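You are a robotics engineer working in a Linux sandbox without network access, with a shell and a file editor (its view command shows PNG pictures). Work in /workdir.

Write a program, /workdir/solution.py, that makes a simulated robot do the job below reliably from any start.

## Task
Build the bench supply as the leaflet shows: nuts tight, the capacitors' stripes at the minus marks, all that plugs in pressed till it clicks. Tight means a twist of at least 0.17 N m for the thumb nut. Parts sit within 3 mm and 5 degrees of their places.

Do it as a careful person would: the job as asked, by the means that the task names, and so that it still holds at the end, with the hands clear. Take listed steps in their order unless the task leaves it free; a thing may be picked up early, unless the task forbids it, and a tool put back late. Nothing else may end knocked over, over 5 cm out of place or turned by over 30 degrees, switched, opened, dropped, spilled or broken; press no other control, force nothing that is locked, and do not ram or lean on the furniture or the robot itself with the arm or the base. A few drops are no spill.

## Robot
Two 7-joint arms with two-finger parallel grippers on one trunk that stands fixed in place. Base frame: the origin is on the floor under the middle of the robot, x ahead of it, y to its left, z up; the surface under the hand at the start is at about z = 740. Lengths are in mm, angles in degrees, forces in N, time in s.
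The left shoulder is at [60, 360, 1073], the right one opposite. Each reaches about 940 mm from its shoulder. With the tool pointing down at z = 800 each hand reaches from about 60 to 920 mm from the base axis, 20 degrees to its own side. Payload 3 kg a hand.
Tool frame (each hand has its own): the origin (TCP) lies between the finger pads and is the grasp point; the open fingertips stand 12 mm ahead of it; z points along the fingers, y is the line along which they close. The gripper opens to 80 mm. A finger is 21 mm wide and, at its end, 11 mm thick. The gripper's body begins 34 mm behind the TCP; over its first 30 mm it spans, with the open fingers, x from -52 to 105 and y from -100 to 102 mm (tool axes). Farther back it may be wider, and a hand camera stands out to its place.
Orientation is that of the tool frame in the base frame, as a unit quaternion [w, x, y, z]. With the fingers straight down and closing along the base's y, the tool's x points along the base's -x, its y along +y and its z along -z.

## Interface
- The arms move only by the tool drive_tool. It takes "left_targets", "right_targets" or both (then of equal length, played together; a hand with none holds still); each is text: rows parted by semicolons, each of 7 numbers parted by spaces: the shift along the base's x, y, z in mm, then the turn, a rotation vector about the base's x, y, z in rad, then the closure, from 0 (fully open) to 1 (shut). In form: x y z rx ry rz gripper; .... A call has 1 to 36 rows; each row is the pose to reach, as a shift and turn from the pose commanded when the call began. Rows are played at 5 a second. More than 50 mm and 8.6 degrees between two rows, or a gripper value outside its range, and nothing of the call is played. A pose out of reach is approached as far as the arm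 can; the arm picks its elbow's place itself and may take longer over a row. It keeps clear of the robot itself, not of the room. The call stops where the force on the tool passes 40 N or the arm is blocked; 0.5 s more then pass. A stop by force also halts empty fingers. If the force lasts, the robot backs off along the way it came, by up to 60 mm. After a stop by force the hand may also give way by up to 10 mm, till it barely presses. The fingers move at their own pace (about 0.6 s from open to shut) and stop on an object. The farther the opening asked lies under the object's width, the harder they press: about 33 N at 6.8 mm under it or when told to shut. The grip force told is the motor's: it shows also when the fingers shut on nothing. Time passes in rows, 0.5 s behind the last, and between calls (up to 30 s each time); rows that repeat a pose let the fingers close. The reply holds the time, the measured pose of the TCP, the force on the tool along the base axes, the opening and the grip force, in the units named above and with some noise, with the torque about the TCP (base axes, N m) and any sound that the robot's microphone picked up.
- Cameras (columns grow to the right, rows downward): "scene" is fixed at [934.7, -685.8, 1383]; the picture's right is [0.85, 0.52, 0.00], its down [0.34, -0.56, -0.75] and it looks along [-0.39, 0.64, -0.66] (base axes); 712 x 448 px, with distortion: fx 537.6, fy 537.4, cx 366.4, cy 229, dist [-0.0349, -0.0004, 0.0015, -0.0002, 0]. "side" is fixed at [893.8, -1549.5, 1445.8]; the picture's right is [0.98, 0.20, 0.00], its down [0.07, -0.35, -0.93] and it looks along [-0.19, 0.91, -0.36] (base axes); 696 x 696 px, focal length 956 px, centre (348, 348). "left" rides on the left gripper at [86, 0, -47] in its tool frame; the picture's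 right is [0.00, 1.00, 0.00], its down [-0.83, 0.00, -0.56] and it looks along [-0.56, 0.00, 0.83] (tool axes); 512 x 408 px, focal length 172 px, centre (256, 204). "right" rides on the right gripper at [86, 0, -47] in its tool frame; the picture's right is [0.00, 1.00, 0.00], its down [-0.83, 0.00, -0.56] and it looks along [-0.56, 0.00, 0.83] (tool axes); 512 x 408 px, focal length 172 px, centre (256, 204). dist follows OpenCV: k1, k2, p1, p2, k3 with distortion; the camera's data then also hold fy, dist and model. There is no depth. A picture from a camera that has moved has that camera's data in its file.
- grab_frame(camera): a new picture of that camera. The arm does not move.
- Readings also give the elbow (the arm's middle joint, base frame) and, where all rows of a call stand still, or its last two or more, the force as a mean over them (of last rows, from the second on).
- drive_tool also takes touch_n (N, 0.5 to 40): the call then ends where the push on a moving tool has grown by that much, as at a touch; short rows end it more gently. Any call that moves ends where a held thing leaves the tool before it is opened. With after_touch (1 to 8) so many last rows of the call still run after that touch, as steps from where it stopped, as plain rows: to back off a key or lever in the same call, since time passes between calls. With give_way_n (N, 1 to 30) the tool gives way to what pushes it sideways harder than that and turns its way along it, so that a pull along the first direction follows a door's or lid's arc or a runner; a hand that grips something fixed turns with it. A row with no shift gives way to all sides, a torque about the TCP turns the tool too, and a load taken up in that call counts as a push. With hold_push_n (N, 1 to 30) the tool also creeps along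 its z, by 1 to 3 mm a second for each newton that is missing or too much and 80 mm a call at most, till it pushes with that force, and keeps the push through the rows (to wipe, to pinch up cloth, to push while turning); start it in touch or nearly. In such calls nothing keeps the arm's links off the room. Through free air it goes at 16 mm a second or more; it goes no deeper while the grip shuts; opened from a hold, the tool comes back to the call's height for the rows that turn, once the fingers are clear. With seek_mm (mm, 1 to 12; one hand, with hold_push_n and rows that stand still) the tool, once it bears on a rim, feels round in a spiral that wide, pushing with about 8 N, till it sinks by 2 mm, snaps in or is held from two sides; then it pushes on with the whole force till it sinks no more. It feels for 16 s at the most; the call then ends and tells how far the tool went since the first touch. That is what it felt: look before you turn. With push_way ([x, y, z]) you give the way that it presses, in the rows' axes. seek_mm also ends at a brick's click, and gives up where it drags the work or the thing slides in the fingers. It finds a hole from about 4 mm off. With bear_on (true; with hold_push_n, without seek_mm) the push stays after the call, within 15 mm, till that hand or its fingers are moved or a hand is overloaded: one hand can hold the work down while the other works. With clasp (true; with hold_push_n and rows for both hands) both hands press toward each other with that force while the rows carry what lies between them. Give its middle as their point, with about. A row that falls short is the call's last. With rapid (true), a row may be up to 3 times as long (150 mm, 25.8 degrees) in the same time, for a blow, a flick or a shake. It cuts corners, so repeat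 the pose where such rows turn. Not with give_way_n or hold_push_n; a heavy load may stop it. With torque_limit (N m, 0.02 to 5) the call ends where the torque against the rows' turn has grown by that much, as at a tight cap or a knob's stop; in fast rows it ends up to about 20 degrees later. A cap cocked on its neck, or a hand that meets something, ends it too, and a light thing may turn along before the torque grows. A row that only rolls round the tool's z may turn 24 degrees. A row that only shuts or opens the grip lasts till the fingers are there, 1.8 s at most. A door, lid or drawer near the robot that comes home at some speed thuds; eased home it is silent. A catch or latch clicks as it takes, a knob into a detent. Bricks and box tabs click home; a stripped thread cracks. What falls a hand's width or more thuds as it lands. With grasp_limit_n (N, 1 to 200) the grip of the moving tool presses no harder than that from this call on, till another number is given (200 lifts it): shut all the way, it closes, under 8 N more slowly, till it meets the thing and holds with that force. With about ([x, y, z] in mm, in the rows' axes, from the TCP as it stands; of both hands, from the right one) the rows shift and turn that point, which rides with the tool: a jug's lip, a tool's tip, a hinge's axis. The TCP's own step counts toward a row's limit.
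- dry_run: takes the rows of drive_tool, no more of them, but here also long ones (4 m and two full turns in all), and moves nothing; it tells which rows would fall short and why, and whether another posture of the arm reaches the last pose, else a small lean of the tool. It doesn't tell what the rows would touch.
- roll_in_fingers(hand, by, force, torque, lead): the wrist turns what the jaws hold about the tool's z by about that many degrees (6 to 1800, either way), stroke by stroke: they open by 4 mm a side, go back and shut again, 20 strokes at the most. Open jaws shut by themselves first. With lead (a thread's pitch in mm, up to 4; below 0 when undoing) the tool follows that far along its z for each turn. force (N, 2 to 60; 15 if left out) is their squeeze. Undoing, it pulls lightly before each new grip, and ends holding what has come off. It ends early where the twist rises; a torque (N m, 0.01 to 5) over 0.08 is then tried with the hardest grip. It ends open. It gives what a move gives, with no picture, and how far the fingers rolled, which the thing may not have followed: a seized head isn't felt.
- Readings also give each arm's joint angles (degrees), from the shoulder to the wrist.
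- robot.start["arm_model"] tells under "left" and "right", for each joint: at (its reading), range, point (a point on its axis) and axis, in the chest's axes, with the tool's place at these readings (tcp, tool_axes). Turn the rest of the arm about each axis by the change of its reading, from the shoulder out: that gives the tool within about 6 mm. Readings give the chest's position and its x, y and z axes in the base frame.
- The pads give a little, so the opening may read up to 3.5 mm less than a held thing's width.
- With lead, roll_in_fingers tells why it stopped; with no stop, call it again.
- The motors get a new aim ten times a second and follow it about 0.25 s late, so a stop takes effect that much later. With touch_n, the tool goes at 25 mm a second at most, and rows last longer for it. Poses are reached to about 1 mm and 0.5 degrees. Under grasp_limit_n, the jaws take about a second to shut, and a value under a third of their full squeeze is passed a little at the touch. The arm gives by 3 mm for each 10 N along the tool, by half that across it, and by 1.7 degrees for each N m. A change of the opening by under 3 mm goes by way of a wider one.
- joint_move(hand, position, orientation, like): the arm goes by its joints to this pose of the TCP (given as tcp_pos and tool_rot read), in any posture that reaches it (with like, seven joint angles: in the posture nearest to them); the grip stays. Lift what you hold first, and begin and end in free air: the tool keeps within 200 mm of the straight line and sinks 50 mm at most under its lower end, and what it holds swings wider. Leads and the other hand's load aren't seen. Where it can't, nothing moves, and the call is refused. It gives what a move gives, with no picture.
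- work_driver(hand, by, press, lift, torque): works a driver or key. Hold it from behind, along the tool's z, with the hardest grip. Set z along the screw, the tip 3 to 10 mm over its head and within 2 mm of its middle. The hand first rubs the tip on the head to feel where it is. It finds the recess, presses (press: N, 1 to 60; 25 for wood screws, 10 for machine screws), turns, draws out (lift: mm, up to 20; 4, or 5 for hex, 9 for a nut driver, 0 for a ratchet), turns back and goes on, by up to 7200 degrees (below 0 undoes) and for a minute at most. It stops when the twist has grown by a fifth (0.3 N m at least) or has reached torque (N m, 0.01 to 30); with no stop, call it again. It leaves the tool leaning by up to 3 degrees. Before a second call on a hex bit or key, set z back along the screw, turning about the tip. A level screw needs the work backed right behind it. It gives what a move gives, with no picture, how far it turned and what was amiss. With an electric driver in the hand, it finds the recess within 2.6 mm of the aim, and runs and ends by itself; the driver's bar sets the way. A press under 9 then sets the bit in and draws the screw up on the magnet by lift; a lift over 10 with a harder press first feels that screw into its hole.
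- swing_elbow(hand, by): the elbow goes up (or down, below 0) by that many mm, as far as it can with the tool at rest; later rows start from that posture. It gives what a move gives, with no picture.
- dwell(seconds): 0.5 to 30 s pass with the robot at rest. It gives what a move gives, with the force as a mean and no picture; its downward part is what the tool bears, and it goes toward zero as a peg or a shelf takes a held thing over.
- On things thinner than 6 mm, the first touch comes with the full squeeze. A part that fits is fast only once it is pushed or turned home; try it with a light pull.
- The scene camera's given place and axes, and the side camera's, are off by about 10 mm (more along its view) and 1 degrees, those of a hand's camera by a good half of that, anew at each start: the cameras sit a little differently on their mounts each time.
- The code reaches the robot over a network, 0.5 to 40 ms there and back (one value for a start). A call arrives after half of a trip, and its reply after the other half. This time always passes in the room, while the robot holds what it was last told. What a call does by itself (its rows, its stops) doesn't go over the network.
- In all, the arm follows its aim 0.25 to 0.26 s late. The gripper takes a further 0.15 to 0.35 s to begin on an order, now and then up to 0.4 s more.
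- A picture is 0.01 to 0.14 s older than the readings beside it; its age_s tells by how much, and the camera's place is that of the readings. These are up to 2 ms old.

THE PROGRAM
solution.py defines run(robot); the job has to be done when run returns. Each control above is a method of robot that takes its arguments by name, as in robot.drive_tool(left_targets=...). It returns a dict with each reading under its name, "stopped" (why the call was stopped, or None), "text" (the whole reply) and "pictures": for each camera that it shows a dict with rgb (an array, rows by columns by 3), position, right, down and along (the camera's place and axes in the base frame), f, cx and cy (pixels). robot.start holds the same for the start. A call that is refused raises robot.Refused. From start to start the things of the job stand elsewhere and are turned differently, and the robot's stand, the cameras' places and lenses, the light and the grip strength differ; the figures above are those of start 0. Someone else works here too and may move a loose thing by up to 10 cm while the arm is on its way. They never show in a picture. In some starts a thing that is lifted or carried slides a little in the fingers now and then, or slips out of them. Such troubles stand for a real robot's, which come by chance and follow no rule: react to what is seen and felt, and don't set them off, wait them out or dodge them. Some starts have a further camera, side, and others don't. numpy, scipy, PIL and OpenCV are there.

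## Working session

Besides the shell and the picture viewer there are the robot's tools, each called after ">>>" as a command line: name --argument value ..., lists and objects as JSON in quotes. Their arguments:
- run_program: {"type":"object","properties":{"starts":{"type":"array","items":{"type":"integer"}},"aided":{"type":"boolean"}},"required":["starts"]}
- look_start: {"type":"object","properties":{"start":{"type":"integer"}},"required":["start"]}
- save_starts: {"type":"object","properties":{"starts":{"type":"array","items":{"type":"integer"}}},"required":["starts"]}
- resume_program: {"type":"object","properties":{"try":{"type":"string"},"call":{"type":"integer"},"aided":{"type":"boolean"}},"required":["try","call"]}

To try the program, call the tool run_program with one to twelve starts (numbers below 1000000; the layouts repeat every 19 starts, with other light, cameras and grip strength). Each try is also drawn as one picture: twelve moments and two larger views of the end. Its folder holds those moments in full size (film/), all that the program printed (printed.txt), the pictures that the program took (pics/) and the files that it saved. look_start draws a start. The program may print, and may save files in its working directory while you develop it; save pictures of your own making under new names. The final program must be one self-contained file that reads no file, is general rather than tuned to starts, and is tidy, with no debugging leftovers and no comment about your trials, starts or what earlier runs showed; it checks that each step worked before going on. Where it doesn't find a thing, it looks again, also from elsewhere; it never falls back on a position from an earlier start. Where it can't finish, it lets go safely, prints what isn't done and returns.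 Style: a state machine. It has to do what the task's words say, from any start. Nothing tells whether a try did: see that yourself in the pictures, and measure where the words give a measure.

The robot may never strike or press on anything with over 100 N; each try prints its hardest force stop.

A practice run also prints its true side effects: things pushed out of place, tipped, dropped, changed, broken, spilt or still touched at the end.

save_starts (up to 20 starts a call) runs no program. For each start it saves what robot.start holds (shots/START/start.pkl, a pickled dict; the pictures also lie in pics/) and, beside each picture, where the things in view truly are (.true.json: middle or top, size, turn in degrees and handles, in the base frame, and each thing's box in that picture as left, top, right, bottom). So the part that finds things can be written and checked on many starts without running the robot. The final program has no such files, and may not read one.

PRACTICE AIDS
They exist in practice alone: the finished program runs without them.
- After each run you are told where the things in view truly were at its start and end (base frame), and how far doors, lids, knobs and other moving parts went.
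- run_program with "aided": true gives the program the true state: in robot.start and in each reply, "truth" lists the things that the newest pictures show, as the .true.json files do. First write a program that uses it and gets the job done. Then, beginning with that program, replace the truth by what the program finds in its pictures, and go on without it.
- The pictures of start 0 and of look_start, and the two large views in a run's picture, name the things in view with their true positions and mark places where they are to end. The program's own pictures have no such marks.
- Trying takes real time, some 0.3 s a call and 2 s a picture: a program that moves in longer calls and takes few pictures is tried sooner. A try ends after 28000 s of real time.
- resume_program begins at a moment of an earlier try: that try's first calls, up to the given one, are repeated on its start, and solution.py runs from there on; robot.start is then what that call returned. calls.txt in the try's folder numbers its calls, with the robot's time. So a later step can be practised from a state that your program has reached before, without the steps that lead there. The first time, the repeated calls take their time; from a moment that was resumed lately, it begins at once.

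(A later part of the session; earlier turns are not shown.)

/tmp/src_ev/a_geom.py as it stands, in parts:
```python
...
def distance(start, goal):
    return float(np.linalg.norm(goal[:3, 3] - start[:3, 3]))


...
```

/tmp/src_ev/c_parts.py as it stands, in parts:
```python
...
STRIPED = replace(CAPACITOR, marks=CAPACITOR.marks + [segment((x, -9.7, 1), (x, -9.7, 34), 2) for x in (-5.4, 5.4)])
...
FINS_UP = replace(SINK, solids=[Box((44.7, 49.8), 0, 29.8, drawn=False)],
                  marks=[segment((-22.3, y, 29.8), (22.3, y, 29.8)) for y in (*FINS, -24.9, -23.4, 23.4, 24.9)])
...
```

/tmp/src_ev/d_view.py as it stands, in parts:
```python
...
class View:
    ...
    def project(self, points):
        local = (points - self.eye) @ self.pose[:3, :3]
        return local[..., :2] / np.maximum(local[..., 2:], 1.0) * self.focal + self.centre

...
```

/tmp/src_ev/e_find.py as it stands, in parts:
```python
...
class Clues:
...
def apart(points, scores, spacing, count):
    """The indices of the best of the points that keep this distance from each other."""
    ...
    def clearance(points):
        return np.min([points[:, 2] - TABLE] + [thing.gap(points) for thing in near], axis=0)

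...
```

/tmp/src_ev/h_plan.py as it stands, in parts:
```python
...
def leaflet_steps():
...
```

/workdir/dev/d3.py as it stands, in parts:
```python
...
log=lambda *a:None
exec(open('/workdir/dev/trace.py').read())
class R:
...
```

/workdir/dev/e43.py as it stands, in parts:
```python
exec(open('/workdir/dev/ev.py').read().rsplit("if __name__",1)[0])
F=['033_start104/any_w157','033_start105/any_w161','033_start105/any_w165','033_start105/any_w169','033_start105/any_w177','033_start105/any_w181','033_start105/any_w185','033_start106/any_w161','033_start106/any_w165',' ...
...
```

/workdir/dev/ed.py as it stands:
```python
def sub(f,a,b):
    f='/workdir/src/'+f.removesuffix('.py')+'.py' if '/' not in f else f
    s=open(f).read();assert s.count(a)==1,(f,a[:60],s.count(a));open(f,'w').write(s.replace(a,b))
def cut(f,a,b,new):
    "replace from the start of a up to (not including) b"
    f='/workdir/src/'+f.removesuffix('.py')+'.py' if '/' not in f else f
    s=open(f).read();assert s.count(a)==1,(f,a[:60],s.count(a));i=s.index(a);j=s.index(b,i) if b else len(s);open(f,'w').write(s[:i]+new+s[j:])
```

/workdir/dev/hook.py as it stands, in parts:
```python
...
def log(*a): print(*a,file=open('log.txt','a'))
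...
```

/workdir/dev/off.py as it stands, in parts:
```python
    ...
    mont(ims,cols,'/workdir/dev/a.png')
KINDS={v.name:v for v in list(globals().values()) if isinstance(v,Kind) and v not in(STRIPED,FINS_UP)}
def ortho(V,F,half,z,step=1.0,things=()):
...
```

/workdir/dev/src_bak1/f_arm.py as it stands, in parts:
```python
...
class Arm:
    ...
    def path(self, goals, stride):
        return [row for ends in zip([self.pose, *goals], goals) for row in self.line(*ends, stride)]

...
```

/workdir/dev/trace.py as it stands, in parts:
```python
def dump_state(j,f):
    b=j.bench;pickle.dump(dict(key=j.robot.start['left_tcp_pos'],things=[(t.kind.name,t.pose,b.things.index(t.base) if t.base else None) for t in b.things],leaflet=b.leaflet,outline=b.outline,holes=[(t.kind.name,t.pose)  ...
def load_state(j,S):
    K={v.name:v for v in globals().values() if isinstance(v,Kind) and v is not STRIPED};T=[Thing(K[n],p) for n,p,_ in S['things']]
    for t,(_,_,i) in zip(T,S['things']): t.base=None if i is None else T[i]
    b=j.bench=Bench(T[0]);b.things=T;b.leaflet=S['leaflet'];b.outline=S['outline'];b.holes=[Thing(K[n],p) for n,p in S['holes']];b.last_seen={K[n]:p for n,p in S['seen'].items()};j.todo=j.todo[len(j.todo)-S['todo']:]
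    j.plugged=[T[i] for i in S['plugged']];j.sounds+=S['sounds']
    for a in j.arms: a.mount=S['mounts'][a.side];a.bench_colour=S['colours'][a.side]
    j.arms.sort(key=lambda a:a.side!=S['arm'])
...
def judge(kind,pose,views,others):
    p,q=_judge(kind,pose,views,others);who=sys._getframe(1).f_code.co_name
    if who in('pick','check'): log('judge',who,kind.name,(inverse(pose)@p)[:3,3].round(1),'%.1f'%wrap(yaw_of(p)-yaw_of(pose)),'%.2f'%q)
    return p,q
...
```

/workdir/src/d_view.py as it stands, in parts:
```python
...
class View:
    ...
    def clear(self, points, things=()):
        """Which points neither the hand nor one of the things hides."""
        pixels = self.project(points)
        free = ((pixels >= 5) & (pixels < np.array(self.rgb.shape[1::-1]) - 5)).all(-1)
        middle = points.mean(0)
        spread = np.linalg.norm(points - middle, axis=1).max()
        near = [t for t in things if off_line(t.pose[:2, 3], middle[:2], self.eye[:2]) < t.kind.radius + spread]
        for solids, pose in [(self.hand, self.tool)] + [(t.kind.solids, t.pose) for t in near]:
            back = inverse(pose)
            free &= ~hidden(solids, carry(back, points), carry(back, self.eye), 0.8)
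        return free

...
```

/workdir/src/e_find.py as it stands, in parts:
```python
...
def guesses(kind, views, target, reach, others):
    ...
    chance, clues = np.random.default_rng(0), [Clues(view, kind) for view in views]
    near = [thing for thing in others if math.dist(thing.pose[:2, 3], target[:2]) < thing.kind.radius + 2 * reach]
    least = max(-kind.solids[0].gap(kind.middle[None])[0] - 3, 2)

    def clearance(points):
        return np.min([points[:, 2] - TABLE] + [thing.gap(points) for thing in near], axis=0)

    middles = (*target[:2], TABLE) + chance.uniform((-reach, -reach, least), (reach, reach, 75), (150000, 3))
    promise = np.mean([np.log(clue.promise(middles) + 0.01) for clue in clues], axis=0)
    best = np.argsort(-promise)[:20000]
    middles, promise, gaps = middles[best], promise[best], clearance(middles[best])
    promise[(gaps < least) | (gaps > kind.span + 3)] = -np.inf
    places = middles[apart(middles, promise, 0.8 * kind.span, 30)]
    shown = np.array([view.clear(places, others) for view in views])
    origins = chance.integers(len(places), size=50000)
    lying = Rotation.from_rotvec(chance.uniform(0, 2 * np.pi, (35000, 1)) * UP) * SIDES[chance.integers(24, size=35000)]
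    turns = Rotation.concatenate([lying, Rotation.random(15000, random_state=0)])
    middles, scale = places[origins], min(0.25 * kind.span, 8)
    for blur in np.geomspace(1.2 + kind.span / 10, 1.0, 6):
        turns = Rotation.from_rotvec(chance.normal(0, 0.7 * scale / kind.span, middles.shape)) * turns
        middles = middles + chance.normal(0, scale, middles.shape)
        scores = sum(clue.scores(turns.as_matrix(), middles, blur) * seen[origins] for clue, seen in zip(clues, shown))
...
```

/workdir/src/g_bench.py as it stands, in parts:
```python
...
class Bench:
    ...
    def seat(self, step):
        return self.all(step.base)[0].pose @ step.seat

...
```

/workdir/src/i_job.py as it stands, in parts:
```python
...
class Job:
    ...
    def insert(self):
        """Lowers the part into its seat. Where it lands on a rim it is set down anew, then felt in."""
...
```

```bash
cd /workdir; cat src/f_arm.py; cat dev/mk.py; cat dev/e34.py; cat dev/e31.py; cat dev/all19.sh; cat dev/ev.py
```

```text
# ---------------------------------------------------------------- an arm

CAMERA = np.array([86.0, 0.0, -47.0])
MOST_ROWS = 36
DOWN = [0, 0, -1]
# The joint angles of either arm at its home beside the bench, and when it is ready over the bench.
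HOME_POSTURE, READY_POSTURE = [0, -48, 0, 163, 0, 65, 0], [32, 20, 0, 103, 0, 57, 0]


class Trouble(Exception):
    """Something did not go as it should."""


class Slip(Trouble):
    """The part is no longer in the hand."""


def tip_depth(lean):
    """How far the lowest corner of the fingertips is under the TCP."""
    return 12 * math.cos(math.radians(lean)) + 10.5 * abs(math.sin(math.radians(lean)))


def closure_for(opening):
    return float(np.clip(1 - opening / 80, 0, 1))


def steps_for(way, stride, turning=8.0):
    return max(np.linalg.norm(way[:3]) / stride, np.linalg.norm(way[3:]) / turning)


def eased(steps):
    """The shares of a way of so many full steps at which the rows lie, slow at both ends."""
    count = math.ceil(steps) + 2 if steps > 2 else math.ceil(1.5 * steps + 0.01)
    speeds = np.minimum(np.minimum(np.arange(count), np.arange(count)[::-1]) + 1, 3)
    return np.cumsum(speeds) / speeds.sum()


class Arm:
    """One arm with its hand and camera. Every move is worked out from the measured pose.

    held is the pose, in the tool frame, of the part that it carries.
    """

    def __init__(self, robot, side, sounds):
        self.robot, self.side, self.sounds = robot, side, sounds
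        self.outward = 1 if side == "left" else -1
        self.shoulder = np.array([60.0, 360.0 * self.outward, 1073.0])
        self.home = shift(350, 400 * self.outward, 1050) @ pointing_down(0)
        self.ready = shift(600, 20 * self.outward, 995) @ pointing_down(-32 * self.outward)
        self.mount, self.bench_colour = np.eye(4), np.zeros(3)
        self.closure, self.held = 0.0, None
        self.read(robot.start)

    def read(self, reply):
        w, x, y, z = reply[self.side + "_tool_rot"]
        self.pose = shift(*reply[self.side + "_tcp_pos"])
        self.pose[:3, :3] = Rotation.from_quat([x, y, z, w]).as_matrix()
        self.opening = reply[self.side + "_opening"]
        self.force = np.array(reply[self.side + "_wrist_force"])
        self.text, self.stopped = reply.get("text", ""), reply.get("stopped")
        self.listen(reply)

    def listen(self, reply):
        self.sounds += re.findall(r"\b(snap|pop)\b", " ".join(re.findall("heard:.*", reply.get("text", ""))))
        return reply

    def to_wrist(self, pose):
        """The way from the shoulder to the wrist, with the tool at this pose."""
        return pose[:3, 3] - 207 * pose[:3, 2] - self.shoulder

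    def wrist(self, pose, stray=0):
        """About where the wrist's cross joint is, which sits off the tool's axis; z is that joint's axis.

        As the arm puts its elbow, the joint may stray round the tool's axis by some degrees.
        """
        way = self.to_wrist(pose) @ pose[:3, :3]
        middle = 45 * self.outward
        roll = middle + np.clip(wrap(math.degrees(math.atan2(way[1], -way[0])) - middle), -162, 162)
        return pose @ placed(0, 0, -207, stray - roll) @ shift(88) @ turn("x", -90)

    def spare_reach(self, pose):
        """How much farther the arm could stretch at this pose of the tool."""
        return 719 - float(np.linalg.norm(self.wrist(pose)[:3, 3] - self.shoulder))

    def within_reach(self, pose, spare):
        """The pose, drawn toward the shoulder till the arm has this much reach to spare."""
        way = self.to_wrist(pose)[:2]
        return shift(*way / np.linalg.norm(way) * min(self.spare_reach(pose) - spare, 0)) @ pose

    def spare_bend(self, pose):
        """How much farther the wrist could bend outward at this pose of the tool."""
        way = self.wrist(pose)[:3, 3] - self.shoulder
        length, level = np.linalg.norm(way), np.linalg.norm(way[:2])
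        forearm = math.acos(min((length ** 2 + 47624) / (786 * length), 1)) - math.atan2(way[2], level)
        return math.degrees(math.atan2(-pose[2, 2], pose[:2, 2] @ way[:2] / level) - forearm) + 12

    def easy_yaw(self, pose):
        """The yaw at which the last joint is in the middle of its range, with the tool here."""
        way = self.to_wrist(pose)
        return math.degrees(math.atan2(way[1], way[0])) - 45 * self.outward

    def spare_turn(self, pose):
        return 164 - abs(wrap(heading_of(pose)[0] - self.easy_yaw(pose)))

    def comfort(self, pose):
        """Up to 1: how far the joints are from their limits; below 0 the pose is out of reach."""
        return min(1.0, self.spare_reach(pose) / 25, (self.spare_turn(pose) + 15) / 30, self.spare_bend(pose) / 10)

    def stance(self, pose):
        """A pose as x, y, z, yaw, lean and bank, the yaw counted the way round that the last joint allows."""
        (yaw, lean, bank), easy = heading_of(pose), self.easy_yaw(pose)
        return np.array([*pose[:3, 3], easy + wrap(yaw - easy), lean, bank])

    def line(self, start, goal, stride=40.0, turning=8.0):
        """The rows from start to goal."""
        first, way = self.stance(start), self.stance(goal) - self.stance(start)
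        shares = eased(max(steps_for(way, stride, turning), angle(start, goal) / turning))
        if np.abs(way[3:]).max() < 20:
            return [between(start, goal, share) for share in shares]
        spare = min(self.spare_reach(start), self.spare_reach(goal), 15)
        return [self.within_reach(shift(*v[:3]) @ pointing_down(*v[3:]), spare)
                for v in first + shares[:-1, None] * way] + [goal]

    def rows(self, poses):
        rows, turned = [], np.zeros(3)
        for pose in poses:
            short = twist(self.pose, pose)
            long = short * (1 - 2 * np.pi / (np.linalg.norm(short) + 1e-9))
            turned = min(short, long, key=lambda way: np.linalg.norm(way - turned))
            rows.append([*(pose[:3, 3] - self.pose[:3, 3]), *turned, self.closure])
        return {self.side + "_targets": "; ".join(" ".join(f"{value:.4f}" for value in row) for row in rows)}

    def reaches(self, goals):
        """Whether the arm could go through the goals in straight lines."""
        legs = [self.line(*ends) for ends in zip([self.pose, *goals], goals)]
        poses = [row for leg in legs for row in leg[::-8][::-1]]
        try:
            return "fall short" not in self.listen(self.robot.dry_run(**self.rows(poses)))["text"]
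        except self.robot.Refused:
            return False

    def drive(self, poses, **options):
        """Plays the poses as rows; tells whether they ran to their end."""
        for first in range(0, len(poses), MOST_ROWS):
            self.read(self.robot.drive_tool(**self.rows(poses[first:first + MOST_ROWS]), **options))
            if self.held is not None and "left the tool" in self.text:
                raise Slip("the part has slipped out of the fingers")
            if self.stopped or "out of reach" in self.text:
                return False
        return True

    def glide(self, *goals, stride=40.0, **options):
        """Goes through the goals in straight lines; tells whether it got to the last."""
        rows = [row for ends in zip([self.pose, *goals], goals) for row in self.line(*ends, stride)]
        return self.drive(rows if options else rows + rows[-1:], **options)

    def swing(self, pose, posture):
        """Goes by its joints to a pose in free air, in the posture nearest to this one."""
        x, y, z, w = Rotation.from_matrix(pose[:3, :3]).as_quat().tolist()
        try:
            self.read(self.robot.joint_move(hand=self.side, position=pose[:3, 3].tolist(),
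                                            orientation=[w, x, y, z], like=posture))
        except self.robot.Refused:
            self.glide(pose)
        if distance(self.pose, pose) > 20:
            raise Trouble("the arm was stopped on its way")

    def press(self, force, depth):
        """Goes straight down till it presses with this force, by depth at most, and lets off again."""
        self.glide(raised(self.pose, -depth), stride=1.5, touch_n=force)

    def seek(self):
        """Feels round for the hole that the part in hand has just missed."""
        self.drive([self.pose] * 2, hold_push_n=10, push_way=DOWN, seek_mm=4)

    def set_opening(self, opening, **options):
        self.closure = closure_for(opening)
        self.drive([self.pose] * 2, **options)

    def view(self, reply):
        return View(reply["pictures"][self.side], self.pose, self.opening, self.mount, self.bench_colour)

    def look(self):
        return self.view(self.listen(self.robot.grab_frame(camera=self.side)))


import sys,glob,base64,zlib,pickle,re
s=''.join(open(f).read() for f in sorted(glob.glob('/workdir/src/*.py')))
S=[]
for a in sys.argv[1:]:
    if a.endswith('.pkl'):
        d=pickle.load(open(a,'rb'))
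        if 'key' not in d: d['key']=pickle.load(open('/workdir/shots/%s/start.pkl'%re.search(r'start(\d+)',a)[1],'rb'))['left_tcp_pos']
        S.append(d)
    else: s+='\n'+open(f'/workdir/dev/{a}.py').read()
if S: s+='\nimport base64,zlib,pickle\nSTATES=pickle.loads(zlib.decompress(base64.b64decode(%r)))\n'%base64.b64encode(zlib.compress(pickle.dumps(S)))
open('/workdir/solution.py','w').write(s.rstrip()+'\n')
# relocate + choose (+drag) on drop cases
exec(open('/workdir/dev/e31.py').read().rsplit("if __name__",1)[0])
ims=[]
for f in sys.argv[1:]:
    d,k,V,T=case(f);t0=time.time()
    p,q=_anyhow(k,V,d['target'],d['reach'],T,d.get('hint',T[0].pose))
    j,t,V=dropjob(f,p);print(f,k.name,'was',fmt2(d['pose']),'%.2f'%d['q'],'now',fmt2(t.pose),'%.2f'%q,'%.0fs'%(time.time()-t0));t0=time.time()
    j.bench.missing=lambda:[]
    s=j.choose()
    if s is State.PICK: print('    ',plan_text(j,j.plan),'%.0fs'%(time.time()-t0))
    r=Planner(j.bench,j.arms,t,None).drag() if s is State.DRAG or os.environ.get('DRAG') else None
    if r: print('     drag',r[0].side,heading_of(r[1]).round(),(r[2]@j.bench.chassis.pose[:3,:3]).round(),'%.0fs'%(time.time()-t0))
    elif s is State.DRAG: print('     NO DRAG')
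    for v in V[:4]:
        k=STRIPED if k is CAPACITOR else k;p=t.pose
        c=v.project(carry(p,k.middle));r=int(k.span*v.focal/np.linalg.norm(v.eye-carry(p,k.middle))*1.5)+4
        s=220/(2*r);M=np.array([[s,0,110-s*c[0]],[0,s,110-s*c[1]]]);im=cv2.warpAffine(v.rgb[...,::-1],M,(220,220),flags=cv2.INTER_CUBIC)
        for a in edge_pixels(v,k,p,j.bench.others(t))[1]: cv2.circle(im,tuple((M@np.r_[a[:2],1]).round().astype(int).tolist()),1,(255,0,255),-1)
        im=im[::-1,::-1].copy();cv2.putText(im,v.name,(3,14),0,.5,(0,255,255),1);ims.append(im)
mont(ims,4,'/workdir/dev/a.png')
# planner on a located drop case
exec(open('/workdir/dev/d3.py').read().split("if __name__")[0])
exec(open('/workdir/dev/e23.py').read().split("if __name__")[0].split('\n',1)[1])
def dropjob(f,pose=None):
    d,k,V,T=case(f);run=os.path.dirname(f);st=sorted(glob.glob(run+'/st_*.pkl'),key=os.path.getmtime);st=[s for s in st if os.path.getmtime(s)<=os.path.getmtime(f)] or st
    j=job(sorted(st)[0]);j.todo=leaflet_steps();b=j.bench;b.things=T;b.chassis=T[0]
    while j.todo[0].kind is not k: j.todo.pop(0)
    for t in T:
        if t.kind is k: t.base=T[0]
    t=b.found(k,d['pose'] if pose is None else pose,V)
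    if t is None: print('not oriented');t=Thing(k,d['pose']);T.append(t)
    j.located=t;return j,t,V
def draw(j,t,half=150):
    im=np.full((800,800,3),255,np.uint8);s=400/half;c=t.pose[:2,3];F=turn('z',yaw_of(j.bench.chassis.pose))[:2,:2]
    for o in j.bench.things:
        for p in o.skin():
            x,y=(p[:2]-c)@F*s;g=int(np.clip(200-3*(p[2]-TABLE),0,200));cv2.circle(im,(int(400+x),int(400-y)),1,(0,0,255) if o is t else (g,g,0),-1)
    return im
if __name__=='__main__':
  ims=[]
  for f in sys.argv[1:]:
    j,t,V=dropjob(f);P=Planner(j.bench,j.arms,t,j.todo[0]);G=grasps_for(t.kind,t.pose);print(f,t.kind.name,fmt2(t.pose),len(G),'grasps')
    Q=[]
    for g in G:
        for a in j.arms:
            T=t.pose@g.approach;Q.append((j.bench.room(a,T,g.span+5,P.obstacles,10.),a.comfort(T),a.side,heading_of(T).round(),g.width,[(o.kind.name,round(r,1)) for o in j.bench.others(t) for r in[j.bench.room(a,T,g.span+5,o.skin(),10.)] if r<2 and len(G)<60]))
    for r in sorted(Q,key=lambda r:-r[0]+100*(r[1]<0))[:6]: print('   room %.1f comfort %.2f'%r[:2],*r[2:])
    ims.append(cv2.resize(draw(j,t),None,fx=.6,fy=.6,interpolation=cv2.INTER_AREA))
  mont(ims,3,'/workdir/dev/a.png')
export OMP_NUM_THREADS=1; cd /workdir; (python3 dev/d3.py dev/st/{0..9}.pkl > /tmp/a1 2>&1 &  python3 dev/d3.py dev/st/{10..18}.pkl > /tmp/a2 2>&1; wait); cat /tmp/a1 /tmp/a2 | python3 -c "
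import sys,re
for l in sys.stdin:
    h,_,r=l.partition('s ');print(h,[(i,x.strip()) for i,x in enumerate(r.split(';')) if not re.search(r' [lr]0\.[6789]|tran l0.0|capa r0.5',x) or '-' in x.split()[0]])"
# find_anyhow against truth on the aided drop runs:  ev.py [kind ...]  (OLD=1: logged result)
exec(open('/workdir/dev/e23.py').read().split("if __name__")[0])
import collections,multiprocessing
NAME={globals()[v[0]].name:k for k,v in TR.items()}
def truth_of(f,d):
    tr=None
    for n in d['views']: tr=pickle.load(open(os.path.dirname(f)+f'/{n}.pkl','rb')).get('truth') or tr
    k=d['kind'];c=[t for t in tr or [] if t['name']==NAME.get(k)]
    known=[carry(p,KINDS[k].middle) for n,p in d['things'] if n==k]
    c=[t for t in c if all(np.linalg.norm(t['centre']-m)>8 for m in known)]
    return c[0] if len(c)==1 else None
def one(f):
    d,k,V,T=case(f);t=truth_of(f,d);t0=time.time()
    p,q=(d['pose'],d['q']) if os.environ.get('OLD') else find_anyhow(k,V,d['target'],d['reach'],T,d.get('hint',T[0].pose))
    e=np.linalg.norm(carry(p,k.middle)-t['centre']);dt=abs(tilt_of(p)-t.get('tilt',0))
    if k in (SPACER,RING): dt=min(dt,abs(180-tilt_of(p)-t.get('tilt',0)))
    if k is FAN: dt=0
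    off=np.abs((np.array(t['centre'])-d['target'])[:2]).max()
    return f,k.name,e,dt,q,off<d['reach'] and t['centre'][2]>735,t.get('tilt',0),time.time()-t0
if __name__=='__main__':
    F=[]
    for f in sorted(glob.glob('runs/03[23]_*/any_*.pkl')+glob.glob('runs/03[5-9]_*/any_*.pkl')):
        d=pickle.load(open(f,'rb'))
        if (len(sys.argv)<2 or any(a in d['kind'] for a in sys.argv[1:])) and truth_of(f,d) and not ('033_start107' in f and f[-8:]>'w105'): F.append(f)
    S=collections.defaultdict(collections.Counter);R=multiprocessing.Pool(2).map(one,F,1)
    for f,k,e,dt,q,inside,tilt,t in R:
        ok=e<3.2 and dt<14;c=('right' if ok else 'WRONG' if inside else 'absent')+('' if q>SURE else '?');S[k][c]+=1
        if c not in('right','absent?') or os.environ.get('ALL'): print(f[5:-4],k,c,'err %.1f dtilt %.0f q %.2f tilt %d'%(e,dt,q,tilt))
    for k in S: print(k,dict(S[k]))
    print('cpu',np.mean([r[-1] for r in R]))
```

```bash
cd /workdir; cat > /tmp/x.py <<'E'
import sys;sys.path.insert(0,'/workdir/dev')
from ed import *
f='/workdir/dev/trace.py'
sub(f,"plugged=[b.things.index(t) for t in j.plugged]","plugged=[b.things.index(t) for _,t in j.plugged]")
sub(f,"j.plugged=[T[i] for i in S['plugged']]","j.plugged=[(min((s for s in leaflet_steps() if s.kind is T[i].kind),key=lambda s:distance(b.seat(s),T[i].pose)),T[i]) for i in S['plugged']]")
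sub(f,"if who in('pick','check')","if who in('pick','shows')")
sub(f,"and v is not STRIPED}","and v not in(STRIPED,FINS_UP)}")
sub('d_view','''        pixels = self.project(points)
        free =''','''        pixels = self.project(points)
        free =''')
E
python3 /tmp/x.py; grep -n "unlatched" -r src dev/*.py; cat dev/d3.py; cat dev/e23.py | head -30; cat dev/x40.py dev/x41.py
```

```text
dev/p1.py:85:sub('i_job','''            if not self.unlatched():
dev/p1.py:88:''','''            if not self.unlatched():
dev/p1.py:97:        if step.fixing is Fixing.STACK or self.unlatched():
dev/p1.py:101:        if self.unlatched():
dev/p1.py:110:cut('i_job','    def clicks(self):','    def grips(self):','''    def unlatched(self):
# offline planner over all steps
exec(open('/workdir/dev/off.py').read())
log=lambda *a:None
exec(open('/workdir/dev/trace.py').read())
class R:
    start=pickle.load(open('shots/1/start.pkl','rb'));Refused=KeyError;t=0
    def dry_run(**k): return dict(text='')
def _use(s,a):
    if a is not s.arm: s.arm.pose=s.arm.home;s.arms=s.arms[::-1];a.pose=a.ready
Job.use=_use;Job.unwind=lambda s:None
def job(f):
    j=Job(R);load_state(j,pickle.load(open(f,'rb')))
    for a in j.arms: a.pose=a.home
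    return j
def short(p): return '%s%s %s%.2f%s%s%s'%(p.step.fixing.name+'-' if p.step.detour else '',p.thing.kind.name[:4],p.arm.side[0],p.score,'/%.0f'%p.pick.stance[4] if abs(p.pick.stance[4])>.1 else '','>%.0f'%p.end.stance[4] if abs(p.end.stance[4]-p.pick.stance[4])>1 else '','w%d'%p.grasp.width if p.thing.kind in(FAN,PANEL) else '')
def do(j,check=False):
    p=j.plan;t=p.thing;b=j.bench;a=p.arm;o=''
    if check:
        a.opening=p.pick.opening;rows=b.route(a,drawn_back(p.approach,45));a.pose=raised(t.pose@p.grasp.pose,8+t.kind.pins);a.opening=p.grasp.width
        rows2=b.route(a,raised(b.seat(p.step)@p.grasp.pose,p.step.entry+20),t,inverse(p.grasp.pose))
        assert all(distance(x,y)<49 and angle(x,y)<8.6 for R_ in(rows,rows2) for x,y in zip(R_,R_[1:]))
        o='[%d %d: %s]'%(len(rows),len(rows2),' '.join('%d'%(carry(r@inverse(p.grasp.pose),t.kind.skin)[:,2].min()-TABLE) for r in rows2))
    t.pose=b.seat(p.step);a.pose=raised(t.pose@p.grasp.pose,40)
    if p.step.fixing is Fixing.REST: t.pose=tipped(t.kind,t.pose,a.pose[:3,1])
    if p.step.fixing is Fixing.RACK: t.pose[2,3]-=t.kind.pins-p.step.entry
    if not p.step.detour: j.tick_off(t)
    return o
if __name__=='__main__':
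  for f in sys.argv[1:]:
    j=job(f);b=j.bench;o=[];t0=time.time()
    while j.todo and len(o)<30:
        st=j.todo[0];t1=time.time()
        try: j.choose()
        except Trouble: o.append('%s NONE'%st.kind.name[:4]);break
        o.append(short(j.plan)+('(%ds)'%(time.time()-t1) if time.time()-t1>8 else '')+do(j,os.environ.get('ROUTE')))
    print(f[7:-4],'%.0fs'%(time.time()-t0),('\n' if os.environ.get('ROUTE') else '; ').join(o),flush=True)
exec(open('/workdir/dev/off.py').read())
def case(f):
    d=pickle.load(open(f,'rb'));run=os.path.dirname(f)
    V=[loadview(f'{run}/{n}.pkl') for n in d['views']];T=[Thing(KINDS[n],p) for n,p in d['things']]
    return d,KINDS[d['kind']],V,T
if __name__=='__main__':
  for f in sys.argv[1:]:
    d,k,V,T=case(f)
    p,q=find_anyhow(k,V,d['target'],d['reach'],T,d.get('hint',T[0].pose))
    print(f,k.name,'was',fmt2(d['pose']),'%.2f'%d['q'],'now',fmt2(p),'%.2f'%q, 'in chassis',(inverse(T[0].pose)@p)[:3,3].round())
    m=k.core.mean(0)
    for way in (0,180):
        pp,qq=settle(k,p@shift(*m)@turn('x',way)@shift(*-m),V,T)
        print('   ',way,fmt2(pp),'%.2f'%qq,evidence(k,pp,V,T))
# practice only: lets parts fall in mid-carry to exercise the recovery; nuts are not tightened
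CAP=globals().get('CAP2',4200)
DROP_P=globals().get('DROP_P',{RING:.0,BOARD:.0,PANEL:.5,SPACER:.5,DISC:.7})
_st=dict(n=None,t0=0,dropped=False,noway=0,gone=[],rng=None)
_carry=Job.carry;_choose=Job.choose;_finish=Job.finish
def carry2(j):
    s=_st;step=j.plan.step;arm=j.arm
    if s['rng'] is None: s['rng']=np.random.default_rng(int(abs(j.robot.start['left_tcp_pos'][0]*10)+j.arms[0].mount[0,3]*1000+50000))
    rng=s['rng']
    if s['n']!=len(j.todo): s.update(n=len(j.todo),dropped=rng.random()>DROP_P.get(step.kind,1),noway=0,t0=j.robot.t,did=False)
    if not s['dropped']:
        s['dropped']=s['did']=True;s['t0']=j.robot.t
        rows=j.bench.route(arm,raised(j.goal(),step.entry+20),j.plan.thing,arm.held)
        k=int(min(rng.integers(2,11),len(rows)-2));rows=rows[:k+4]
        kw=arm.rows(rows);key=next(iter(kw));R=kw[key].split('; ')
        R=R[:k]+[' '.join(r.split()[:6]+['%.3f'%closure_for(j.plan.grasp.width+14)]) for r in R[k:]]
        arm.read(j.robot.drive_tool(**{key:'; '.join(R)}));arm.closure=closure_for(j.plan.grasp.width+14)
        log('!! DROP',step.kind.name,'row',k,'at',(arm.pose@arm.held)[:3,3].round())
        raise Slip('test drop')
    return _carry(j)
def skip(j,why):
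    s=_st;step=j.todo[0];log('!! FAIL',step.kind.name,why,'%.0f s'%(j.robot.t-s['t0']))
    if step.kind in(SPACER,BOARD,PANEL,RING): return _finish(j)
    j.todo.pop(0);b=j.bench
    if not b.missing():
        t=j.located if j.located in b.things else b.loose(step.kind)[0];t.base=b.chassis
    else: b.things.append(Thing(step.kind,b.last_pose(step.kind) if why!='lost' else shift(-500,0,0),b.chassis))
    j.located,j.blocked,j.setbacks=None,[],0;j.sounds.clear();s.update(n=None,t0=j.robot.t,noway=0)
    return State.CHOOSE
def choose2(j):
    s=_st
    if j.todo and s['n']==len(j.todo) and s.get('did'):
        if j.robot.t-s['t0']>520: return skip(j,'time')
        if s['noway']>=NOWAY: return skip(j,'noway')
        if j.setbacks>MOST_SETBACKS: return skip(j,'setbacks')
    try: return _choose(j)
    except Trouble as e:
        s['noway']+='no way' in str(e);raise
NOWAY=globals().get('NOWAY',1)
_locate=Job.locate
def locate2(j):
    r=_locate(j)
    return skip(j,'lost') if r is State.FINISH else r
_tick=Job.tick_off
def tick2(j,t):
    if _st.get('did') and _st['n']==len(j.todo): log('!! OK',t.kind.name,'%.0f s'%(j.robot.t-_st['t0']),'setbacks',j.setbacks)
    return _tick(j,t)
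def fasten2(j):
    j.arm.held=None;return State.RELEASE
Job.carry=carry2;Job.choose=choose2;Job.locate=locate2;Job.tick_off=tick2;Job.fasten=fasten2
PLACES=4
import builtins
def print(*a,**k):
    if 'file' in k: builtins.print(*a,**k)
DROP_P={RING:.0,BOARD:.0,PANEL:.6,SPACER:.0,DISC:.7,NUT:.2,RELAY:.5,CAPACITOR:.6}
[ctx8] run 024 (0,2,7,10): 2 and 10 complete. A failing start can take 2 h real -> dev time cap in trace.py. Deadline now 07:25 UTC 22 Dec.
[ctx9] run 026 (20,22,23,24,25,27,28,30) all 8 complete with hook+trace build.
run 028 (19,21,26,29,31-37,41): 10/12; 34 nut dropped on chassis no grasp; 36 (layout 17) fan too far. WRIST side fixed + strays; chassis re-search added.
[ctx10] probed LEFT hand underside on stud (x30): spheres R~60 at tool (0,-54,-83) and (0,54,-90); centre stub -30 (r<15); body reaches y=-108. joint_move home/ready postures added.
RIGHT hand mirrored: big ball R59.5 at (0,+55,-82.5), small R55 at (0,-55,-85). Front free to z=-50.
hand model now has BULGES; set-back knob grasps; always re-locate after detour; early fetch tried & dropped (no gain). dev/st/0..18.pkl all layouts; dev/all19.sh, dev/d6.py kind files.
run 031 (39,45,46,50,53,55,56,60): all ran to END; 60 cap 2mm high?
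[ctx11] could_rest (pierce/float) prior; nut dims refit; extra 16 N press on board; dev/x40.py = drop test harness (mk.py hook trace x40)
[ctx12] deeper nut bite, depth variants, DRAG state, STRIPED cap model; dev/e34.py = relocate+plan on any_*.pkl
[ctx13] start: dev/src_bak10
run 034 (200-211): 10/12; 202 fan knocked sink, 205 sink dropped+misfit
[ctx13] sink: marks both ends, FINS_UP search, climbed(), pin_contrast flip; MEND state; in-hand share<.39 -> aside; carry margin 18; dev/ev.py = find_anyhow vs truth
```

```bash
cd /workdir; pkill -f ev.py; cat > /tmp/x.py <<'E'
import sys;sys.path.insert(0,'/workdir/dev')
from ed import *
cut('e_find','''    promise = np.mean([np.log(clue.promise(middles)''','''    shown = np.array''','''    gaps = clearance(middles)
    middles = middles[(gaps > least) & (gaps < kind.span + 3)]
    promise = np.mean([np.log(clue.promise(middles) + 0.01) for clue in clues], axis=0)
    promise[promise < np.quantile(promise, 0.8)] = -np.inf
    places = middles[apart(middles, promise, 0.8 * kind.span, 30)]
''')
f='/workdir/dev/ev.py'
sub(f,"R=multiprocessing.Pool(2).map(one,F,1)\n    for f,k,e,dt,q,inside,tilt,t in R:\n","R=[]\n    for r in multiprocessing.Pool(int(os.environ.get('NP',2))).imap(one,F,1):\n        R.append(r);f,k,e,dt,q,inside,tilt,t=r;sys.stdout.flush()\n")
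E
python3 /tmp/x.py; export OMP_NUM_THREADS=1; time python3 dev/e31.py runs/033_start107/any_w245.pkl runs/033_start107/any_w297.pkl runs/033_start104/any_w175.pkl 2>&1 | cut -c1-220
```

```text
runs/033_start107/any_w245.pkl fan [751.4 -65.5 6.1 | yaw 127.1 tilt 90.0] 32 grasps
   room -4.6 comfort 0.60 right [-53. -30.   0.] 41 [('chassis', -4.6)]
   room -5.0 comfort 0.98 right [127.  31.  -0.] 41 [('chassis', -4.9), ('panel', -5.0), ('meter', -8.3)]
   room -5.0 comfort 0.52 right [-53. -39.   0.] 41 [('chassis', -4.5), ('panel', -5.0)]
   room -5.0 comfort 1.00 right [127.   0.  -0.] 41 [('chassis', -5.0)]
   room -5.0 comfort 0.05 right [-53. -39.   0.] 41 [('chassis', -5.0), ('meter', -8.3)]
   room -5.0 comfort 1.00 right [127.  15.  -0.] 41 [('chassis', -4.6), ('panel', -5.0)]
runs/033_start107/any_w297.pkl fan [841.6 -38.8 6.1 | yaw 135.0 tilt 90.0] 32 grasps
   room -56.1 comfort 0.25 left [-45.  25.   0.] 41 [('chassis', -56.1), ('board', -56.1), ('panel', -56.1), ('capacitor', -56.1), ('meter', -56.1), ('thumb nut', -56.1), ('thumb nut', -56.1), ('spacer', -56.1), ('spacer
   room -57.3 comfort 0.94 left [-45.  25.   0.] 41 [('chassis', -57.3), ('board', -57.3), ('panel', -57.3), ('capacitor', -57.3), ('meter', -57.3), ('thumb nut', -57.3), ('thumb nut', -57.3), ('spacer', -57.3), ('spacer
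   room -57.6 comfort 0.49 left [135. -30.  -0.] 41 [('chassis', -57.6), ('board', -57.6), ('panel', -57.6), ('capacitor', -57.6), ('meter', -57.6), ('thumb nut', -57.6), ('thumb nut', -57.6), ('spacer', -57.6), ('spacer
   room -57.6 comfort 0.82 left [-45.  31.   0.] 41 [('chassis', -57.6), ('board', -57.6), ('panel', -57.6), ('capacitor', -57.6), ('meter', -57.6), ('thumb nut', -57.6), ('thumb nut', -57.6), ('spacer', -57.6), ('spacer
   room -59.1 comfort 0.35 left [135. -30.  -0.] 41 [('chassis', -59.1), ('board', -59.1), ('panel', -59.1), ('capacitor', -59.1), ('meter', -59.1), ('thumb nut', -59.1), ('thumb nut', -59.1), ('spacer', -59.1), ('spacer
   room -59.6 comfort 1.00 left [-45.  31.   0.] 41 [('chassis', -59.6), ('board', -59.6), ('panel', -59.6), ('capacitor', -59.6), ('meter', -59.6), ('thumb nut', -59.6), ('thumb nut', -59.6), ('spacer', -59.6), ('spacer
runs/033_start104/any_w175.pkl fan [917.8 -147.8 6.9 | yaw 130.0 tilt 90.0] 32 grasps
   room -9.4 comfort -10.62 left [130.  15.   0.] 41 [('chassis', -9.4), ('board', -9.4), ('panel', -9.4), ('meter', -9.4), ('thumb nut', -9.4), ('thumb nut', -9.4), ('thumb nut', -9.4), ('spacer', -9.4), ('spacer', -9.4
   room -9.4 comfort -4.71 right [130.  15.   0.] 41 [('chassis', -9.4), ('board', -9.4), ('panel', -9.4), ('meter', -9.4), ('thumb nut', -9.4), ('thumb nut', -9.4), ('thumb nut', -9.4), ('spacer', -9.4), ('spacer', -9.4
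   room -9.5 comfort -11.26 left [-50. -15.  -0.] 41 [('chassis', -9.5), ('board', -9.5), ('panel', -9.5), ('meter', -9.5), ('thumb nut', -9.5), ('thumb nut', -9.5), ('thumb nut', -9.5), ('spacer', -9.5), ('spacer', -9.5
   room -9.5 comfort -5.06 right [-50. -15.  -0.] 41 [('chassis', -9.5), ('board', -9.5), ('panel', -9.5), ('meter', -9.5), ('thumb nut', -9.5), ('thumb nut', -9.5), ('thumb nut', -9.5), ('spacer', -9.5), ('spacer', -9.5
   room -9.6 comfort -10.62 left [-50. -15.  -0.] 41 [('chassis', -9.6), ('board', -9.6), ('panel', -9.6), ('meter', -9.6), ('thumb nut', -9.6), ('thumb nut', -9.6), ('thumb nut', -9.6), ('spacer', -9.6), ('spacer', -9.6
   room -9.6 comfort -4.71 right [-50. -15.  -0.] 41 [('chassis', -9.6), ('board', -9.6), ('panel', -9.6), ('meter', -9.6), ('thumb nut', -9.6), ('thumb nut', -9.6), ('thumb nut', -9.6), ('spacer', -9.6), ('spacer', -9.6
real	0m3.331s
user	0m3.135s
sys	0m0.102s
```

View /workdir/dev/a.png

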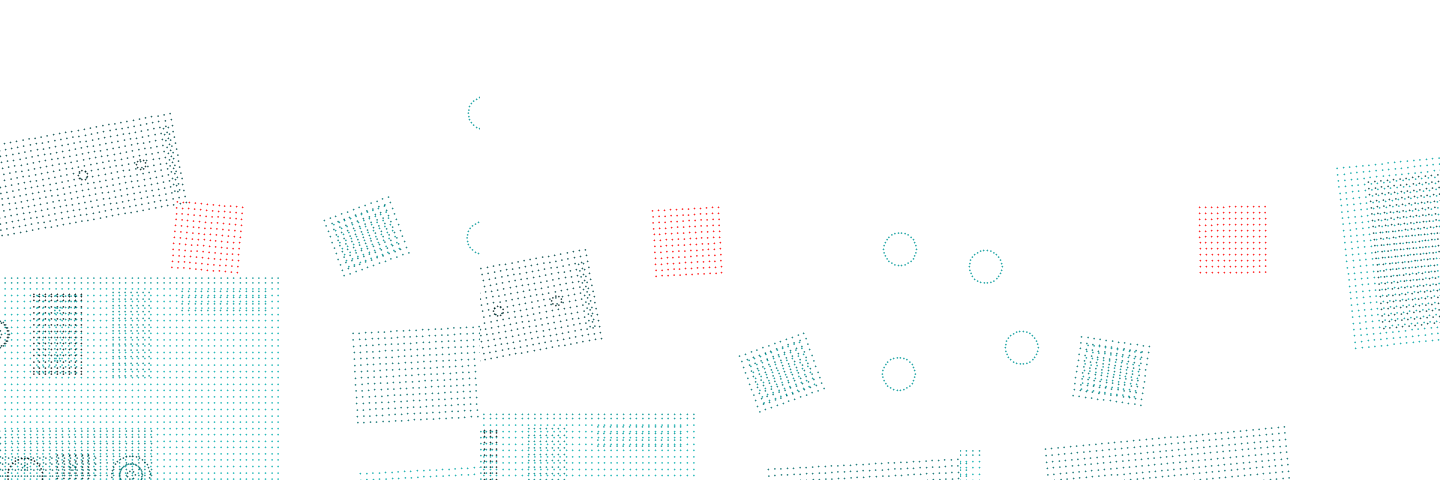

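```bash
cd /workdir; grep -n "fan" runs/033_start107/log.txt | cut -c1-190 | head -30; ls runs/033_start107/any_*
```

```text
44:stock [('chassis', '[599.8 -51.6 0.0 | yaw -48.1 tilt 0.0]'), ('board', '[575.9 187.8 12.0 | yaw -45.0 tilt 0.0]'), ('panel', '[708.3 40.5 0.0 | yaw 52.2 tilt 0.0]'), ('transformer', '[36
1792:>> choose fan
1795:plan fan REST right score 0.19 ease 0.96/1.00 w 12 skew -12 z 43 lean -43->-43 bank 0 yaw 192->120 open 33/24 cost 0.36 [927.0 -207.4 0.0 | yaw -66.0 tilt 0.0] cpu 3
1796:>> pick fan
1799:judge pick fan [0.3 0.3 0. ] -1.2 0.80
1806:!! DROP fan row 9 at [724. -40. 781.]
1807:>> recover fan
1808:>> let_go fan
1812:>> choose fan
1813:>> locate fan
1822:judge anyhow fan ['w245', 'w246', 'w247', 'w248'] [723. -40. 740.] 90 [751.4 -65.5 6.1 | yaw -52.9 tilt 90.0] [739. -49. 746.] 0.75 cpu 9
1823:judge located fan [755.4 -36.8 6.1 | yaw -142.9 tilt 90.0]
1824:>> choose fan
1825:>> drag fan
1831:!! TROUBLE drag Trouble('the fan could not be taken as it lay')
1832:>> recover fan
1833:>> choose fan
1834:>> locate fan
1843:judge anyhow fan ['w249', 'w250', 'w251', 'w252'] [739. -49. 740.] 90 [792.1 -46.4 5.7 | yaw -143.0 tilt 90.0] [776. -59. 746.] 0.80 cpu 8
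1852:judge anyhow fan ['w253', 'w254', 'w255', 'w256'] [776. -59. 746.] 30 [763.4 -42.3 6.0 | yaw -52.5 tilt 90.0] [776. -59. 746.] 0.82 cpu 9
1853:judge located fan [792.1 -46.1 6.0 | yaw -142.5 tilt 90.0]
1854:>> choose fan
1855:>> drag fan
1862:!! TROUBLE drag Trouble('the fan could not be taken as it lay')
1863:>> recover fan
1864:>> choose fan
1865:>> locate fan
1874:judge anyhow fan ['w257', 'w258', 'w259', 'w260'] [776. -59. 740.] 90 [795.9 -23.6 5.9 | yaw -53.0 tilt 90.0] [808. -40. 746.] 0.82 cpu 9
1883:judge anyhow fan ['w261', 'w262', 'w263', 'w264'] [808. -40. 746.] 30 [791.6 -52.3 5.8 | yaw -142.6 tilt 90.0] [808. -40. 746.] 0.84 cpu 10
1884:judge located fan [791.6 -52.3 5.8 | yaw 37.4 tilt 90.0]
runs/033_start107/any_w026.pkl
runs/033_start107/any_w036.pkl
runs/033_start107/any_w040.pkl
runs/033_start107/any_w044.pkl
runs/033_start107/any_w048.pkl
runs/033_start107/any_w053.pkl
runs/033_start107/any_w058.pkl
runs/033_start107/any_w063.pkl
runs/033_start107/any_w068.pkl
runs/033_start107/any_w073.pkl
runs/033_start107/any_w081.pkl
runs/033_start107/any_w085.pkl
runs/033_start107/any_w089.pkl
runs/033_start107/any_w093.pkl
runs/033_start107/any_w098.pkl
runs/033_start107/any_w106.pkl
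runs/033_start107/any_w110.pkl
runs/033_start107/any_w115.pkl
runs/033_start107/any_w123.pkl
runs/033_start107/any_w127.pkl
runs/033_start107/any_w132.pkl
runs/033_start107/any_w137.pkl
runs/033_start107/any_w143.pkl
runs/033_start107/any_w147.pkl
runs/033_start107/any_w152.pkl
runs/033_start107/any_w157.pkl
runs/033_start107/any_w163.pkl
runs/033_start107/any_w167.pkl
runs/033_start107/any_w171.pkl
runs/033_start107/any_w176.pkl
runs/033_start107/any_w182.pkl
runs/033_start107/any_w186.pkl
runs/033_start107/any_w190.pkl
runs/033_start107/any_w194.pkl
runs/033_start107/any_w198.pkl
runs/033_start107/any_w202.pkl
runs/033_start107/any_w206.pkl
runs/033_start107/any_w210.pkl
runs/033_start107/any_w214.pkl
runs/033_start107/any_w218.pkl
runs/033_start107/any_w222.pkl
runs/033_start107/any_w226.pkl
runs/033_start107/any_w230.pkl
runs/033_start107/any_w234.pkl
runs/033_start107/any_w239.pkl
runs/033_start107/any_w245.pkl
runs/033_start107/any_w249.pkl
runs/033_start107/any_w253.pkl
runs/033_start107/any_w257.pkl
runs/033_start107/any_w261.pkl
runs/033_start107/any_w265.pkl
runs/033_start107/any_w269.pkl
runs/033_start107/any_w273.pkl
runs/033_start107/any_w277.pkl
runs/033_start107/any_w281.pkl
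runs/033_start107/any_w285.pkl
runs/033_start107/any_w289.pkl
runs/033_start107/any_w293.pkl
runs/033_start107/any_w297.pkl
runs/033_start107/any_w302.pkl
runs/033_start107/any_w306.pkl
runs/033_start107/any_w312.pkl
runs/033_start107/any_w316.pkl
runs/033_start107/any_w322.pkl
runs/033_start107/any_w326.pkl
runs/033_start107/any_w332.pkl
runs/033_start107/any_w336.pkl
```

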